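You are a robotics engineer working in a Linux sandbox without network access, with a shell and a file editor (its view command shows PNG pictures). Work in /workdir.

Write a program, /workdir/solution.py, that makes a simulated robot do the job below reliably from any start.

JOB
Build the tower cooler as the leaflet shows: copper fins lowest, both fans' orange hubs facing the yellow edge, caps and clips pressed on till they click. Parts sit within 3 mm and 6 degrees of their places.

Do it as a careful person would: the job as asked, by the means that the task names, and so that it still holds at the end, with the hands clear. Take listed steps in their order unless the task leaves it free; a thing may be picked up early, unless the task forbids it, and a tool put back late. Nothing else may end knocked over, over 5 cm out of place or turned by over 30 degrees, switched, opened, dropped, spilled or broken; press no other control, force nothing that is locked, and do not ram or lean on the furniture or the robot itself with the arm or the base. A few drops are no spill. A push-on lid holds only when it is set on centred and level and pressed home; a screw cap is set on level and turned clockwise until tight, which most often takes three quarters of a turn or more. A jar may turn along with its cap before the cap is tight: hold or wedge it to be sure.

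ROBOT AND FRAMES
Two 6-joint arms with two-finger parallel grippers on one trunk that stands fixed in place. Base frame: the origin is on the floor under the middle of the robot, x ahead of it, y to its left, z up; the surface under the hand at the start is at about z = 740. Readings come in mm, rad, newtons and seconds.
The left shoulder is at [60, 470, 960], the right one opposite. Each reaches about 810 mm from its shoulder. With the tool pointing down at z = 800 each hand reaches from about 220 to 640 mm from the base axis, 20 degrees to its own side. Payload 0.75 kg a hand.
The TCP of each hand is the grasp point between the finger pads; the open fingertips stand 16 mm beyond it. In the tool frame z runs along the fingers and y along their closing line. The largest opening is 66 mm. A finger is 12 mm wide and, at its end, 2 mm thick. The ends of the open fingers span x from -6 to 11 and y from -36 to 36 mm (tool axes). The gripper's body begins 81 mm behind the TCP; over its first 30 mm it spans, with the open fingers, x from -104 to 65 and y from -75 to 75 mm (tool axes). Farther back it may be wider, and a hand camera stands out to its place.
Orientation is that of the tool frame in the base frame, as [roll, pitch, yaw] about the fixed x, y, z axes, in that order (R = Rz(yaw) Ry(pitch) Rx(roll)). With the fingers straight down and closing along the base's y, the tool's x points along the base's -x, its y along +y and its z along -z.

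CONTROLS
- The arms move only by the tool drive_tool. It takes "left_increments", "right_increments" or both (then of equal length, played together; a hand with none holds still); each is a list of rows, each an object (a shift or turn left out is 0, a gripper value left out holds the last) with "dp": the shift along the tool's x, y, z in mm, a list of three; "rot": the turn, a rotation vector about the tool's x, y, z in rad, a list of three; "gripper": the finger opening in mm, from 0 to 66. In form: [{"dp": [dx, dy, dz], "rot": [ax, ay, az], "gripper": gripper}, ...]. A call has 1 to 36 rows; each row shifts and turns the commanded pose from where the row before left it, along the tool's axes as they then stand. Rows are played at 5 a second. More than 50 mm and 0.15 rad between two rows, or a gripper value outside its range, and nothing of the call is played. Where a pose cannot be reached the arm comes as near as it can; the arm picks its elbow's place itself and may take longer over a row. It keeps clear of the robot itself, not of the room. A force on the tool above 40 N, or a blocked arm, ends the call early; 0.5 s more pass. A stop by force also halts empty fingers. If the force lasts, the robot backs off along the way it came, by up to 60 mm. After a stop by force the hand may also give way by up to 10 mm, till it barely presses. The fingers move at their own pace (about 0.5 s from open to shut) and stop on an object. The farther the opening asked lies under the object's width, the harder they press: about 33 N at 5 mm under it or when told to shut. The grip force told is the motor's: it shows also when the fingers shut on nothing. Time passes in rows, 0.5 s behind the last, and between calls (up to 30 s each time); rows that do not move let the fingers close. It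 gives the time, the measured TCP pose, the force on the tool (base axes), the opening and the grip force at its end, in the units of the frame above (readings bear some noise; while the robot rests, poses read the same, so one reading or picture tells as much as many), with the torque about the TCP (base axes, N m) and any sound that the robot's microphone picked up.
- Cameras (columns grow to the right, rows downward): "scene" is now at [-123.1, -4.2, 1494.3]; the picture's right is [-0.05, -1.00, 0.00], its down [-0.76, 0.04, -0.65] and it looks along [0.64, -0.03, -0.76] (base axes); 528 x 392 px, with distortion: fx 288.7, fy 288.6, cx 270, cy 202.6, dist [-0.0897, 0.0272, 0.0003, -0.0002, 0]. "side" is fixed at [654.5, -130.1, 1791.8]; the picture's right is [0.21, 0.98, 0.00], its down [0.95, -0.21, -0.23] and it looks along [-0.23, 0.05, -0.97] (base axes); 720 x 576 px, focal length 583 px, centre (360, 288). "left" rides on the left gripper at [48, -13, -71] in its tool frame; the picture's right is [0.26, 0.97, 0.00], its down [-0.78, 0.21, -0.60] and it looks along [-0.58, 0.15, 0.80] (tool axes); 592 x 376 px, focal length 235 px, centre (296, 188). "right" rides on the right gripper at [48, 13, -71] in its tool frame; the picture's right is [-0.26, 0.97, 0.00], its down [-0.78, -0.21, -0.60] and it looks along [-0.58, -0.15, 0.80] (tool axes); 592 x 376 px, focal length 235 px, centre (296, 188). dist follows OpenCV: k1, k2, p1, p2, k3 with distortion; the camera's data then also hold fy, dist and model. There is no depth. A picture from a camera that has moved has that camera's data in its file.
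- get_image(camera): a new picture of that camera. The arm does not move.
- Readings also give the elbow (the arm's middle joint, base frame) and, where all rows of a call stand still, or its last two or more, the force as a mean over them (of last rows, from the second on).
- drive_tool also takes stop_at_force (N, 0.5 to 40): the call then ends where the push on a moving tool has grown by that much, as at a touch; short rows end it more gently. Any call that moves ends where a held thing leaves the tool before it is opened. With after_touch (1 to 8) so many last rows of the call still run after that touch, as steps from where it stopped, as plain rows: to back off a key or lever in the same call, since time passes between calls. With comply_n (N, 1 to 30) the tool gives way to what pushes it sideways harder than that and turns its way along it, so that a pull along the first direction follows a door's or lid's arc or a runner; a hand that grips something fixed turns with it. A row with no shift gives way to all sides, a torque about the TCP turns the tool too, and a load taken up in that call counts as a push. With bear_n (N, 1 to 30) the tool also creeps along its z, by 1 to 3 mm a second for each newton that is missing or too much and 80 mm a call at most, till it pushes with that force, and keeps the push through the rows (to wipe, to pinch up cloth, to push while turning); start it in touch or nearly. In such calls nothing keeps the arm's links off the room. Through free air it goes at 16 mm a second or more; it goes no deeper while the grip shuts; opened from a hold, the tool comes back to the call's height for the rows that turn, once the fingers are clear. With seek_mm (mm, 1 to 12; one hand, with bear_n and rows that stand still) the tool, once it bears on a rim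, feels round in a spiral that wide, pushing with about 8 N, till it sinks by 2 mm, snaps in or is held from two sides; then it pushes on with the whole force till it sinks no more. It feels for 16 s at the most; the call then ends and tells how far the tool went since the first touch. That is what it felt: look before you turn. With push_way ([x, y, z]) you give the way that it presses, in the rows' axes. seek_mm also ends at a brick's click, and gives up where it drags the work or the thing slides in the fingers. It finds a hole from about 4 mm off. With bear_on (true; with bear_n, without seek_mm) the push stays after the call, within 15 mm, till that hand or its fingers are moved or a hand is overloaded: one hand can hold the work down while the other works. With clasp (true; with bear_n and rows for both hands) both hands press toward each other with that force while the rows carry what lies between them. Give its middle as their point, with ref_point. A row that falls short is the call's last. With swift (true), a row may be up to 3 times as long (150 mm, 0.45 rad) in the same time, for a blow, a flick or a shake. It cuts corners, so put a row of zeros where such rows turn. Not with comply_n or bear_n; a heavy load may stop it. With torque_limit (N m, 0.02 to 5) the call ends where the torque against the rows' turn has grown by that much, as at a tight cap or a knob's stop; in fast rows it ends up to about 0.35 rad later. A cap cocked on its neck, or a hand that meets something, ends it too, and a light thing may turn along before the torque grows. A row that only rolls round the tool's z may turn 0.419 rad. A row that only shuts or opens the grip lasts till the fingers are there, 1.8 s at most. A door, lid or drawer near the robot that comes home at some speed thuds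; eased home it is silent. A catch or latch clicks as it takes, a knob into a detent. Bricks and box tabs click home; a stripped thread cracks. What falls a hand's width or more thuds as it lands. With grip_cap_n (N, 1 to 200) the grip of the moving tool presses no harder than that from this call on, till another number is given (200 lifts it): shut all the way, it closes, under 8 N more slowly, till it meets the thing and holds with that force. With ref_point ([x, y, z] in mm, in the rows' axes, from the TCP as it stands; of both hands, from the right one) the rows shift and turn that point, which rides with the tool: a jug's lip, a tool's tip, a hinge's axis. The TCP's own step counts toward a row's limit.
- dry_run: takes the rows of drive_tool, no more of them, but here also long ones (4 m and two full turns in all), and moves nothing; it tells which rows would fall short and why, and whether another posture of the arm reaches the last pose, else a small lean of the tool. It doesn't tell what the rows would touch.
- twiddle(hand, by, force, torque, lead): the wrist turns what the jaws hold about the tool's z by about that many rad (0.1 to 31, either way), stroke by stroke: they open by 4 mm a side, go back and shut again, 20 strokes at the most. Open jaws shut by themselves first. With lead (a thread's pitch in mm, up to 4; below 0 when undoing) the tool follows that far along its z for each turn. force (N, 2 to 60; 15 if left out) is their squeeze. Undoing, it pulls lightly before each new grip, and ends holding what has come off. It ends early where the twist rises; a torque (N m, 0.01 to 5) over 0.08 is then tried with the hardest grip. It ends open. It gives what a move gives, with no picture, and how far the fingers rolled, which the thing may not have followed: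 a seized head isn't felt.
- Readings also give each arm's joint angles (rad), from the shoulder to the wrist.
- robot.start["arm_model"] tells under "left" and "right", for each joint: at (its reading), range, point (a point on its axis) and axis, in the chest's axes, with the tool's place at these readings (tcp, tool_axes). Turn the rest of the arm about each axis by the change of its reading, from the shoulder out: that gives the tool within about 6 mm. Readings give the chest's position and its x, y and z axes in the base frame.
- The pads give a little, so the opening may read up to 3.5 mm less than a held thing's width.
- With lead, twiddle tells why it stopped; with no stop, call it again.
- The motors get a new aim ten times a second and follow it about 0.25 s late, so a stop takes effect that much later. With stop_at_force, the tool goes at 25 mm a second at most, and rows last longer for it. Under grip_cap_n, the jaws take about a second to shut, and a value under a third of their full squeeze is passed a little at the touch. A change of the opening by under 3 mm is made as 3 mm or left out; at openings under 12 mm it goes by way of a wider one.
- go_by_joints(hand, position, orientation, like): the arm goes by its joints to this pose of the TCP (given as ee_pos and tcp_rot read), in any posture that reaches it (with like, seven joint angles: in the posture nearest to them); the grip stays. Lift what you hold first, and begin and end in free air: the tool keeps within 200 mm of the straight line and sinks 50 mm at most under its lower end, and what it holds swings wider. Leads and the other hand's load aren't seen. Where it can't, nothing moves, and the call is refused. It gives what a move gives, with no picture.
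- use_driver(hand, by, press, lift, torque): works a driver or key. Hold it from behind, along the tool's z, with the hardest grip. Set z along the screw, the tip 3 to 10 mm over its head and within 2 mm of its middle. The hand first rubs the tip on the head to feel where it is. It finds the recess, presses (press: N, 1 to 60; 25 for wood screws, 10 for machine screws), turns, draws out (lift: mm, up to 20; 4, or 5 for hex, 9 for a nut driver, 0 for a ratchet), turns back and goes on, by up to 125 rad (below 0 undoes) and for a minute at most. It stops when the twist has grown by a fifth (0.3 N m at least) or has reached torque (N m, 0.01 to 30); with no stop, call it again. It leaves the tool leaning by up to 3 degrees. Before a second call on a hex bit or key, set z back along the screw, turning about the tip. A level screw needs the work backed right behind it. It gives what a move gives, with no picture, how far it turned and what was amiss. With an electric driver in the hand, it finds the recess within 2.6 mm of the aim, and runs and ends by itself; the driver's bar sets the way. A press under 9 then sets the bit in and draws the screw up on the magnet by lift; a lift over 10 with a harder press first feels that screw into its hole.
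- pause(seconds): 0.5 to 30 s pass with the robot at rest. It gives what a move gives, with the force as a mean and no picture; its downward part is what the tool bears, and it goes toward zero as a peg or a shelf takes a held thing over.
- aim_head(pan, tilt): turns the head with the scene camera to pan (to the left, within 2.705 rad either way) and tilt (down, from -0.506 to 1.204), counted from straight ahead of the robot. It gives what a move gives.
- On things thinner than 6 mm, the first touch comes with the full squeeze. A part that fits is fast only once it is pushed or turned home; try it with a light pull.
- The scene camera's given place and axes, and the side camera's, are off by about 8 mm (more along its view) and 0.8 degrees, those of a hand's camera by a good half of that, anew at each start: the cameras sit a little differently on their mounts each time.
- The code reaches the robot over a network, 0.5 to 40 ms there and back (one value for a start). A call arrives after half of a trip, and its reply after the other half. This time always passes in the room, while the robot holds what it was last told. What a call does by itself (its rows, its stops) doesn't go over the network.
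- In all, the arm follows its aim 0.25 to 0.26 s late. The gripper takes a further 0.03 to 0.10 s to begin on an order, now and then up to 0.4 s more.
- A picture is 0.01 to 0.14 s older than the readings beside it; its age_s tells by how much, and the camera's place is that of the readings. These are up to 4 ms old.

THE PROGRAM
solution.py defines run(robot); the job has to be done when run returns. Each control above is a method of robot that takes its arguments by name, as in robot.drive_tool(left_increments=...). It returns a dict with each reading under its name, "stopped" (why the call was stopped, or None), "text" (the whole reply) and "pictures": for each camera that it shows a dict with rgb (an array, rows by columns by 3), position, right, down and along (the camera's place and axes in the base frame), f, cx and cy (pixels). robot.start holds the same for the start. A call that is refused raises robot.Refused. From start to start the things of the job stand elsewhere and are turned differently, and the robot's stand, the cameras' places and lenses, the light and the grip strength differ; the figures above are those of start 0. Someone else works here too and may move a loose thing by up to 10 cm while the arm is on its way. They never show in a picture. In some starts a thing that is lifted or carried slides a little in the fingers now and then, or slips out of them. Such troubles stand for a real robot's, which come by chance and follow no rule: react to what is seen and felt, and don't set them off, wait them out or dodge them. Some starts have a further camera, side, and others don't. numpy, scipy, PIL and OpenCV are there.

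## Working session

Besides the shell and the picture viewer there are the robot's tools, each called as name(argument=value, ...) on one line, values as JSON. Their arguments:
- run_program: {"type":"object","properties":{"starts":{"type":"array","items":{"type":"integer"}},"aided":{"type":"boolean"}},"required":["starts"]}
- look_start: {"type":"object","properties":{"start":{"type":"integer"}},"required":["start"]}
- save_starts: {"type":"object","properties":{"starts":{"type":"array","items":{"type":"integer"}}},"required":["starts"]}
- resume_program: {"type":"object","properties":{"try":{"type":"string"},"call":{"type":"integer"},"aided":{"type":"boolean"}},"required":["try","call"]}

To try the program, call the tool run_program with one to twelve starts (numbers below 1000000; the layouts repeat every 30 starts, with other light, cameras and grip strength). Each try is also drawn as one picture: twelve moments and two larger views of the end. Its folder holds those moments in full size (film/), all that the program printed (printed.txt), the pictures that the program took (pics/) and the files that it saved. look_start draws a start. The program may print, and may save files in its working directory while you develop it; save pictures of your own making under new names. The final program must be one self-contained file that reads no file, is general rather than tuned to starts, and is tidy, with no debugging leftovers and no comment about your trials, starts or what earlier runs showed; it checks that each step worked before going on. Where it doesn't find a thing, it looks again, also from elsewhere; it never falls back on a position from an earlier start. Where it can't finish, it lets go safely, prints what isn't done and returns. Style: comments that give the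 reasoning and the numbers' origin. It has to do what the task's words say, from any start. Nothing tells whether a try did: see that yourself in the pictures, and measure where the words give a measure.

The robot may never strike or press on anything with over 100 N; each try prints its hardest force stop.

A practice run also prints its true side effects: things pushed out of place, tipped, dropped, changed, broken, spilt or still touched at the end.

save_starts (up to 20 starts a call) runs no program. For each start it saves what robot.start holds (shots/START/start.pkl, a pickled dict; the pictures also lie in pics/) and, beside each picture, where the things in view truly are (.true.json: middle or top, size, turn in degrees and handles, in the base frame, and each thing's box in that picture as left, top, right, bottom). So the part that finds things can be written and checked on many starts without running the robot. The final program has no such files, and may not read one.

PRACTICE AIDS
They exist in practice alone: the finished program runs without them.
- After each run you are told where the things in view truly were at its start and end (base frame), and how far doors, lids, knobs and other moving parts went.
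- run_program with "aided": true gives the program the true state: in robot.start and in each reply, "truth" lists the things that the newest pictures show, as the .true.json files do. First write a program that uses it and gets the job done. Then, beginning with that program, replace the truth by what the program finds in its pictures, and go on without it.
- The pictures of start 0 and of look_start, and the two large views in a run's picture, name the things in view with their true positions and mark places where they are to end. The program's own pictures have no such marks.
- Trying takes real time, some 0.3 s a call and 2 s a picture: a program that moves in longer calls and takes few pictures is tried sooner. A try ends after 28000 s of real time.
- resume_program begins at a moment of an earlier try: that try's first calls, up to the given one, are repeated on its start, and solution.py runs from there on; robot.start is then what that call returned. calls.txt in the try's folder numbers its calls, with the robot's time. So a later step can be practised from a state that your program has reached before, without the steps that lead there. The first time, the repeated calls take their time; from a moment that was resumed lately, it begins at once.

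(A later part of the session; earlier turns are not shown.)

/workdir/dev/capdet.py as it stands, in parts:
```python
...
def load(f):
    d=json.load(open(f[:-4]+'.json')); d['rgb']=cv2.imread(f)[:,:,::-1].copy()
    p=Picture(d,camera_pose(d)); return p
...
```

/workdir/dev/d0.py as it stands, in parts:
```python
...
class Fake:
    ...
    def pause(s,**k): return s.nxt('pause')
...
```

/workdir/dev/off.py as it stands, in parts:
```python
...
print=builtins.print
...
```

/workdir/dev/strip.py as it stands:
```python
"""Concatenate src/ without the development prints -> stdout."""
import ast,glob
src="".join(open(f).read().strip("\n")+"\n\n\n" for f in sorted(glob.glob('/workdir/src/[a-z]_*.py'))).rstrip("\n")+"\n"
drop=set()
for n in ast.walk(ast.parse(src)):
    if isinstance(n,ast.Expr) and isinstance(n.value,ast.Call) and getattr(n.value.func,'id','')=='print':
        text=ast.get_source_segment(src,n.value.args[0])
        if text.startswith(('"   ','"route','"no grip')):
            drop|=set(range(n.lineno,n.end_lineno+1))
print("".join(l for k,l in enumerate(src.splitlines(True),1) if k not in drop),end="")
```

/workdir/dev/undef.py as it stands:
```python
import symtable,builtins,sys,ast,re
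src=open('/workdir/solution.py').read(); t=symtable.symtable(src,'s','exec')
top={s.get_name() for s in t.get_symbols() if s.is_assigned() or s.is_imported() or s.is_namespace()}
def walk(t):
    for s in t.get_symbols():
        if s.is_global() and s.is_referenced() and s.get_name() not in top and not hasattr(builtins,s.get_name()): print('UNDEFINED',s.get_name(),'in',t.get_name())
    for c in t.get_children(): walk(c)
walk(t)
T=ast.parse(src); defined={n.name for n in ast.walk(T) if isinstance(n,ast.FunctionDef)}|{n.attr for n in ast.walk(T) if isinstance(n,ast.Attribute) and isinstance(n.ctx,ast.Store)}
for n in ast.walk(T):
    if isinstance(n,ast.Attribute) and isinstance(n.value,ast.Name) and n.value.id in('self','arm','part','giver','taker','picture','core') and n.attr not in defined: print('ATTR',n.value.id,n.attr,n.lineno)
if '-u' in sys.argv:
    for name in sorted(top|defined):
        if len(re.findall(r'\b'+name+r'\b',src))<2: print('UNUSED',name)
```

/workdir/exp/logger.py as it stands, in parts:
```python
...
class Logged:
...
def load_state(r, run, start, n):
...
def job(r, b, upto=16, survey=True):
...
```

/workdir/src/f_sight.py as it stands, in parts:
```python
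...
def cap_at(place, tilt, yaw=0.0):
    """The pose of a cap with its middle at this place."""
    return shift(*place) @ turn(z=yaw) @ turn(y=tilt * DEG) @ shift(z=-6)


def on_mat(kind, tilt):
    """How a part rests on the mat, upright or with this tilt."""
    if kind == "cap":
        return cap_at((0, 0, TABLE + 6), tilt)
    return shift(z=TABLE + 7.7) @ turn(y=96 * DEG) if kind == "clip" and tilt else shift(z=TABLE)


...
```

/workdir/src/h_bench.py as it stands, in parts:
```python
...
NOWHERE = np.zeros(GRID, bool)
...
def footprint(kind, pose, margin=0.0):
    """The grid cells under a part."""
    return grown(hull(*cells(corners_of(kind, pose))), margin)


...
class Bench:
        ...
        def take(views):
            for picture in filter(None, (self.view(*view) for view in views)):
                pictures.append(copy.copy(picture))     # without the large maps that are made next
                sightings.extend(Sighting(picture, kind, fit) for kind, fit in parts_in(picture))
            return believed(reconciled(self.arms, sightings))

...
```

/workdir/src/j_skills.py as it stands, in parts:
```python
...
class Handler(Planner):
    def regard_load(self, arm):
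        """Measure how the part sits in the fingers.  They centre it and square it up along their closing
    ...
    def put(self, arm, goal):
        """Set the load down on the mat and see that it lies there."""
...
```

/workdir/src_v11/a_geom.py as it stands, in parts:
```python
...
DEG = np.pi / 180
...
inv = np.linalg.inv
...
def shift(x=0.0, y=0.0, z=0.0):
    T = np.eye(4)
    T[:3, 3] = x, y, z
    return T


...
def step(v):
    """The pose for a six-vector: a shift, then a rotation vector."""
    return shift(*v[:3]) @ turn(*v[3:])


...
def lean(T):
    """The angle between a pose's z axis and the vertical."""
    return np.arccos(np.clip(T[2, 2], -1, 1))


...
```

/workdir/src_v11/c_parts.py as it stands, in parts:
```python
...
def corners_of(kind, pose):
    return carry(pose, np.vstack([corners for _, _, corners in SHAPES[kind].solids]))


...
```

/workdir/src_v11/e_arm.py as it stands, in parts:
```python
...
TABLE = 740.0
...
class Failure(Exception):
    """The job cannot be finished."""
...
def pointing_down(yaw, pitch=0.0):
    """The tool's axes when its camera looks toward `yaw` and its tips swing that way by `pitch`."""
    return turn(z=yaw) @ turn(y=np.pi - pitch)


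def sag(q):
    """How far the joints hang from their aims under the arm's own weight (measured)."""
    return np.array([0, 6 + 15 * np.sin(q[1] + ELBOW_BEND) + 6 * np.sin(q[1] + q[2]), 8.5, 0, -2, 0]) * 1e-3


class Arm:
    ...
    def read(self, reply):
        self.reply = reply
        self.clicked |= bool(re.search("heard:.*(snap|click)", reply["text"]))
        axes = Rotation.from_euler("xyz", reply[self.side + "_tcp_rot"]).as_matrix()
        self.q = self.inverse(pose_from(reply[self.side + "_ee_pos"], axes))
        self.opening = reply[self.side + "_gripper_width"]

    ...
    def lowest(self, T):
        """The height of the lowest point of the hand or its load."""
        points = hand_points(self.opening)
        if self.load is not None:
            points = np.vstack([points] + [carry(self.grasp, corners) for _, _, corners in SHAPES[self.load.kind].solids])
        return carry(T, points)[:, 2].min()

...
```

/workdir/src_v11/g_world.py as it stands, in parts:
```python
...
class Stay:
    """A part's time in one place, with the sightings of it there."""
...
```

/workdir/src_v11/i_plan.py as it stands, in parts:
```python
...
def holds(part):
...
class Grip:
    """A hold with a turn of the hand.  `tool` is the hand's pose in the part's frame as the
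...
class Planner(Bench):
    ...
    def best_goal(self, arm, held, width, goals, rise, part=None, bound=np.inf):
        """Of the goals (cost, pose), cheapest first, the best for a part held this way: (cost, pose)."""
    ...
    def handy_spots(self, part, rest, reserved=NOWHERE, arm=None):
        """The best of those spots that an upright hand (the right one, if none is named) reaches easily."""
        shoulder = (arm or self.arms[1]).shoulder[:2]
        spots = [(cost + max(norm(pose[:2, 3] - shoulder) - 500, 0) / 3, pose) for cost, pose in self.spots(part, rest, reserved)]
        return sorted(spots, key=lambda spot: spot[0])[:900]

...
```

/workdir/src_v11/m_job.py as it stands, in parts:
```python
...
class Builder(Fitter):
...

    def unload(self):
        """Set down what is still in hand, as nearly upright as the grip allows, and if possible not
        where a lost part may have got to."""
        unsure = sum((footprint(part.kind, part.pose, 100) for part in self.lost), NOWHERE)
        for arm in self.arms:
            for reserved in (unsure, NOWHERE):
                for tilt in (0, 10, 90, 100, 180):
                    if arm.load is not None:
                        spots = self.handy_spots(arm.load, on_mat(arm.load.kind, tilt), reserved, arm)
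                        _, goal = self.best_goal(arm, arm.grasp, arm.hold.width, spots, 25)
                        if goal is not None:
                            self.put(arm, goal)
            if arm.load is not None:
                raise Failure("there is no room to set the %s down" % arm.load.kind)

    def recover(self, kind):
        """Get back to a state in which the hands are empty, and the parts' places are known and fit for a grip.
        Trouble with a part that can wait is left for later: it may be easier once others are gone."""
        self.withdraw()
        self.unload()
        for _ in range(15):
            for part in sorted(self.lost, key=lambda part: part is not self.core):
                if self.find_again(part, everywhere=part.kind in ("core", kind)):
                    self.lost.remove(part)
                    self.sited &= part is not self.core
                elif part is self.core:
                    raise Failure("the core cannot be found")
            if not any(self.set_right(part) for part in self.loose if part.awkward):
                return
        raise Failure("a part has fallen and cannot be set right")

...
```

View /workdir/v/a.png

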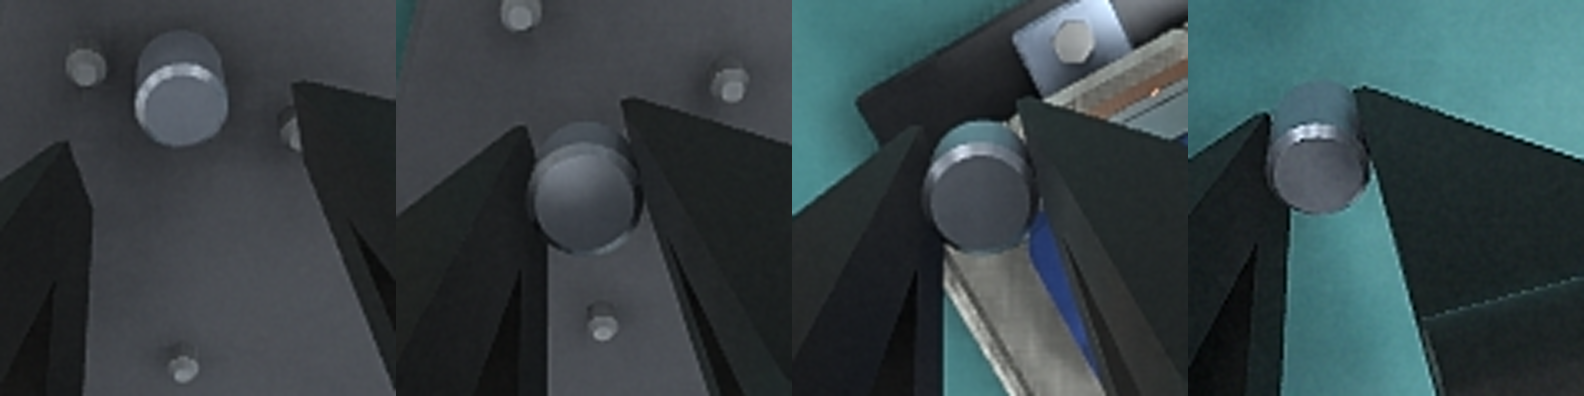

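```bash
cd /workdir && grep -n "def on_mat" -B1 -A12 src/*.py | cut -c1-200; grep -n "def lay" -A14 src/*.py | cut -c1-200;  grep -n "def tilt_of" -A8 src/*.py | cut -c1-200; grep -n "def level" -A12 src/*.py | cut -c1-200; grep -n "def hand_points" -B3 -A14 src/*.py | cut -c1-200; grep -n "def cap_at" -A8 src/*.py | cut -c1-200
```

```text
src/f_sight.py-234-
src/f_sight.py:235:def on_mat(kind, tilt):
src/f_sight.py-236-    """How a part rests on the mat, upright or with this tilt."""
src/f_sight.py-237-    if kind == "cap":
src/f_sight.py-238-        return cap_at((0, 0, TABLE + 6), tilt)
src/f_sight.py-239-    return shift(z=TABLE + 7.7) @ turn(y=96 * DEG) if kind == "clip" and tilt else shift(z=TABLE)
src/f_sight.py-240-
src/f_sight.py-241-
src/f_sight.py-242-def grounded(kind, pose):
src/f_sight.py-243-    """The pose with the lowest face square on the mat, if it is within 15 degrees and 8 mm of that; else None."""
src/f_sight.py-244-    up = pose[2, :3]
src/f_sight.py-245-    square = pose @ turn(*np.cross(np.sign(up) * (np.abs(up) > np.cos(15 * DEG)), up))
src/f_sight.py-246-    square = shift(*(centre_of(kind, pose) - centre_of(kind, square))[:2], TABLE - corners_of(kind, square)[:, 2].min()) @ square
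src/f_sight.py-247-    near = np.abs(up).max() > np.cos(15 * DEG) and abs(centre_of(kind, square) - centre_of(kind, pose))[2] < 8
src/g_world.py:54:    def lay(self, pose, flat, rest=None):
src/g_world.py-55-        self.pose, self.rest, self.flat, self.failed = pose, pose if rest is None else rest, flat, []
src/g_world.py-56-
src/g_world.py-57-    def resting(self):
src/g_world.py-58-        """The pose, put back to the known height and tilt; one picture tells those too poorly."""
src/g_world.py-59-        pose = self.pose @ turn(*np.cross(self.rest[2, :3], self.pose[2, :3]))
src/g_world.py-60-        return shift(z=self.rest[2, 3] - pose[2, 3]) @ pose
src/g_world.py-61-
src/g_world.py-62-    @property
src/g_world.py-63-    def evidence(self):
src/g_world.py-64-        return sum(s.share - 0.55 for s in self.sightings)
src/g_world.py-65-
src/g_world.py-66-    @property
src/g_world.py-67-    def hub(self):
src/g_world.py-68-        return sum(s.hub for s in self.sightings)
src/f_sight.py:225:def tilt_of(pose):
src/f_sight.py-226-    """Degrees: 0 for what is upright, 90 for what lies on its side, 180 for what is upside down."""
src/f_sight.py-227-    return 90 * round(lean(pose) / (90 * DEG))
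src/f_sight.py-228-
src/f_sight.py-229-
src/f_sight.py-230-def cap_at(place, tilt, yaw=0.0):
src/f_sight.py-231-    """The pose of a cap with its middle at this place."""
src/f_sight.py-232-    return shift(*place) @ turn(z=yaw) @ turn(y=tilt * DEG) @ shift(z=-6)
src/f_sight.py-233-
src/a_geom.py:81:def level_axis(T):
src/a_geom.py-82-    """A pose's y axis, unless that is steep; else its x axis."""
src/a_geom.py-83-    return int(abs(T[2, 1]) < 0.7)
src/a_geom.py-84-
src/a_geom.py-85-
src/a_geom.py-86-def lean(T):
src/a_geom.py-87-    """The angle between a pose's z axis and the vertical."""
src/a_geom.py-88-    return np.arccos(np.clip(T[2, 2], -1, 1))
src/a_geom.py-89-
src/a_geom.py-90-
src/a_geom.py:91:def level(T, z=None):
src/a_geom.py-92-    """The same place and heading, standing upright (and at height z, if given)."""
src/a_geom.py-93-    return shift(T[0, 3], T[1, 3], T[2, 3] if z is None else z) @ turn(z=heading(T))
src/a_geom.py-94-
src/a_geom.py-95-
src/c_parts.py-138-    return np.vstack([points, points * (1, -1, 1)])
src/c_parts.py-139-
src/c_parts.py-140-
src/c_parts.py:141:def hand_points(opening):
src/c_parts.py-142-    return np.vstack([finger_points(opening), HAND_BODY])
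src/c_parts.py-143-
src/c_parts.py-144-
src/c_parts.py-145-def clears_rods(tool, opening):
src/c_parts.py-146-    """Whether a hand with this pose on the core misses the rods, which could pass between its points."""
src/c_parts.py-147-    axes = carry(inv(tool), [(x, y, z) for x, y in PIPES + POSTS for z in np.linspace(BLOCK_TOP, ROD_TOP, 22)])
src/c_parts.py-148-    return finger_shape(opening).depth(axes).max() < -5.5 and (axes[np.abs(axes[:, 0]) < 72, 2] > PALM - 0.5).all()
src/c_parts.py-149-
src/f_sight.py:230:def cap_at(place, tilt, yaw=0.0):
src/f_sight.py-231-    """The pose of a cap with its middle at this place."""
src/f_sight.py-232-    return shift(*place) @ turn(z=yaw) @ turn(y=tilt * DEG) @ shift(z=-6)
src/f_sight.py-233-
src/f_sight.py-234-
src/f_sight.py-235-def on_mat(kind, tilt):
src/f_sight.py-236-    """How a part rests on the mat, upright or with this tilt."""
src/f_sight.py-237-    if kind == "cap":
src/f_sight.py-238-        return cap_at((0, 0, TABLE + 6), tilt)
```

```bash
cd /workdir && cat exp/e92.py; cat exp/full.py; cat exp/stress.py | head -50; cat mk.sh
```

```text
def run(robot):
    r = Logged(robot); b = load_state(r, 60, 268, 699); r.n = 367
    for a in b.arms:
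        a.read(r.pause(seconds=0.5)); a.aim = a.q - sag(a.q); a.grip = a.opening
    part = b.lost[0]; part.pose = b.core.pose @ STEPS[0][1]
    job(r, b, upto=2, survey=False)
def run(robot):
    r = Logged(robot); job(r, Builder(r))
def run(robot):
    r = Logged(robot); b = Builder(r)
    rng = np.random.default_rng(int(abs(robot.start['left_ee_pos'][0]) * 1000) + SEED)
    steps = {12 + int(rng.integers(2)), 14 + int(rng.integers(2)), 8 + int(rng.integers(4)), 1 + int(rng.integers(7))}
    if rng.random() < 0.6: steps.add(0)
    real = Arm.drive
    def drive(s, aims, grip=None, delay=0, **o):
        if s.load is not None and len(b.built) in steps and len(aims) > 9 and s.load.kind == STEPS[len(b.built)][0] and grip is None:
            steps.discard(len(b.built)); k = max(1, int(len(aims) * rng.uniform(0.1, 0.65)))
            real(s, aims[:k]); load = s.load; s.load = None
            print('DROP', load.kind, (s.pose @ s.grasp)[:3, 3].round())
            real(s, [s.aim] * 4, min(66, s.opening + 14)); s.load = load
            raise Trouble('the %s was let fall' % load.kind)
        return real(s, aims, grip, delay, **o)
    Arm.drive = drive
    job(r, b)
SEED = 2
#!/bin/bash
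# mk.sh exp/eN.py  -> experiment build ; no arg -> production build (development prints stripped)
cd /workdir; if [ -n "$1" ]; then cat src/[a-z]_*.py exp/logger.py $1 > solution.py; else python dev/strip.py > solution.py; fi; python -m py_compile solution.py
python dev/undef.py
```

```bash
cd /workdir && cp -r src src_v12 && cat > /tmp/e.py <<'E'
exec(open('/workdir/dev/ed.py').read())
s=open('/workdir/src/m_job.py').read()
a=s.index('    def unload(self):'); b=s.index('    def recover(self')
s=s[:a]+'''    def ways_down(self, arm):
        """How the load can be set on the mat: as nearly upright as the grip allows, or at last just as it hangs.
        If it has slid up the fingers, their tips meet the mat for it."""
        kind = arm.load.kind
        rests = [on_mat(kind, tilt) for tilt in (0, 10, 90, 100, 180)] + [pointing_down(0.0) @ arm.grasp]
        rests = [shift(z=TABLE - arm.lowest(rest @ inv(arm.grasp))) @ rest for rest in rests]
        return [rest for rest in rests[:-1] if corners_of(kind, rest)[:, 2].min() < TABLE + 5] + rests[-1:]

    def unload(self):
        """Set down what is still in hand, if possible not where a lost part may have got to."""
        unsure = sum((footprint(part.kind, part.pose, 100) for part in self.lost), NOWHERE)
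        for arm in [arm for arm in self.arms if arm.load is not None]:
            for reserved, rest in itertools.product((unsure, NOWHERE), self.ways_down(arm)):
                _, goal = self.best_goal(arm, arm.grasp, arm.hold.width, self.handy_spots(arm.load, rest, reserved, arm), 25)
                if goal is not None:
                    self.put(arm, goal)
                    break
            else:
                raise Failure("there is no room to set the %s down" % arm.load.kind)

'''+s[b:]
open('/workdir/src/m_job.py','w').write(s)
E
python /tmp/e.py
cat > exp/e93.py <<'E'
def run(robot):
    r = Logged(robot); b = load_state(r, 63, 73, 563); r.n = 563
    for a in b.arms:
        a.read(r.pause(seconds=0.5)); a.aim = a.q - sag(a.q); a.grip = a.opening
    job(r, b, upto=9, survey=False)
E
cat > /tmp/t.py <<'E'
import sys; sys.path.insert(0,'/workdir/dev')
from off import *
b=load_state(None,63,73,576)
arm=b.arms[1]
cap=Stay('cap',cap_at((352,-295,754),0))
g=Grip(holds(cap)[0],0)
for x,z,sw in ((0,0,0),(3.3,5.66,-16.3),(0,12,-40),(0,9,0)):
    arm.take(cap,g,g.held@step(np.r_[x,0,z,0,sw*DEG,0]))
    for rest in b.ways_down(arm):
        c,goal=b.best_goal(arm,arm.grasp,12,b.handy_spots(cap,rest,NOWHERE,arm),25)
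        print((x,z,sw),round(lean(rest)/DEG),round(corners_of('cap',rest)[:,2].min()-TABLE,1),round(c,1),None if goal is None else goal[:3,3])
E
python /tmp/t.py
```

```text
(0, 0, 0) 0 0.0 3.9 [ 360. -120.  740.]
(0, 0, 0) 10 0.0 3.8 [ 349.48 -120.9   741.04]
(0, 0, 0) 0 0.0 4.1 [ 338.2  -113.12  740.  ]
(3.3, 5.66, -16.3) 0 2.1 3.8 [ 350.   -120.    742.07]
(3.3, 5.66, -16.3) 10 1.2 4.9 [ 349.02 -120.36  742.24]
(3.3, 5.66, -16.3) 16 0.0 4.1 [ 369.77 -110.19  741.68]
(0, 12, -40) 40 4.1 4.1 [ 367.24 -112.31  748.  ]
(0, 9, 0) 10 4.8 3.8 [ 349.48 -120.9   745.79]
(0, 9, 0) 0 5.0 4.1 [ 367.24 -112.31  745.  ]
```

```bash
cd /workdir && cat > exp/e93.py <<'E'
def run(robot):
    r = Logged(robot); b = load_state(r, 63, 73, 576); r.n = 575
    for a in b.arms:
        a.read(r.pause(seconds=0.5)); a.aim = a.q - sag(a.q); a.grip = a.opening
    arm = b.arms[1]; arm.grip = 0
    cap = Stay('cap', cap_at((352, -295, 754), 0)); g = Grip(holds(cap)[0], 0)
    arm.take(cap, g, g.held); b.regard_load(arm)
    b.recover('cap')
    job(r, b, upto=9, survey=False)
E
grep -n "^class Stay\|^class Part" -A3 src/*.py | head; ./mk.sh exp/e93.py
```

```text
src/g_world.py:45:class Stay:
src/g_world.py-46-    """A part's time in one place, with the sightings of it there."""
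src/g_world.py-47-
src/g_world.py-48-    def __init__(self, kind, pose, sightings=()):
```

resume_program(try="063_start73", call=575, aided=true)

```text
start 73: the program ran to its end; ended at 946 s after 46 calls; force stops 0; side effects: none; picture: runs/064_start73/film.png
truly, at the start (base frame, mm): cooler core middle [434.0, 51.0, 796.0], turned -81.0 degrees; fan cradle middle [575.0, 3.0, 751.0], turned 1.0 degrees; copper fin pack middle [382.0, 219.0, 759.0], turned -91.0 degrees; copper fin pack middle [458.0, 326.0, 759.0], turned -91.0 degrees; aluminium fin pack middle [308.0, 328.0, 759.0], turned -91.0 degrees; aluminium fin pack middle [457.0, 218.0, 759.0], turned -91.0 degrees; aluminium fin pack middle [307.0, 220.0, 759.0], turned -91.0 degrees; aluminium fin pack middle [383.0, 327.0, 759.0], turned -91.0 degrees; top cover middle [278.0, 108.0, 744.0], turned -169.0 degrees; cooler fan middle [461.0, -95.0, 780.0], turned 57.0 degrees; cooler fan middle [584.0, -325.0, 780.0], turned 76.0 degrees; pipe cap middle [254.0, -264.0, 746.0], turned -22.0 degrees; pipe cap middle [286.0, -262.0, 746.0], turned -131.0 degrees; pipe cap middle [326.0, 51.0, 746.0], turned -102.0 degrees; pipe cap middle [352.0, -295.0, 754.0], turned -93.0 degrees; fan clip middle [335.0, -104.0, 746.0], turned 154.0 degrees
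truly, at the end (base frame, mm): cooler core middle [341.0, 12.0, 796.0], turned -100.0 degrees; fan cradle middle [341.0, 13.0, 779.0], turned 80.0 degrees; copper fin pack middle [341.0, 12.0, 788.0], turned -100.0 degrees; copper fin pack middle [341.0, 12.0, 797.0], turned -100.0 degrees; aluminium fin pack middle [341.0, 12.0, 822.0], turned -100.0 degrees; aluminium fin pack middle [341.0, 13.0, 814.0], turned -100.0 degrees; aluminium fin pack middle [341.0, 12.0, 805.0], turned -100.0 degrees; aluminium fin pack middle [341.0, 12.0, 830.0], turned -100.0 degrees; top cover middle [341.0, 13.0, 839.0], turned 80.0 degrees; cooler fan middle [495.0, -295.0, 780.0], turned 20.0 degrees; cooler fan middle [584.0, -324.0, 780.0], turned 74.0 degrees; pipe cap middle [332.0, 31.0, 850.0], turned -3.0 degrees; pipe cap middle [286.0, -262.0, 746.0], turned -131.0 degrees; pipe cap middle [336.0, -157.0, 746.0], turned -154.0 degrees; pipe cap middle [346.0, -118.0, 746.0], turned -70.0 degrees; fan clip middle [422.0, -145.0, 746.0], turned 100.0 degrees
621 built 9 cpu 3
```

```bash
cd /workdir && ./mk.sh exp/full.py
```

```text
(no output)
```

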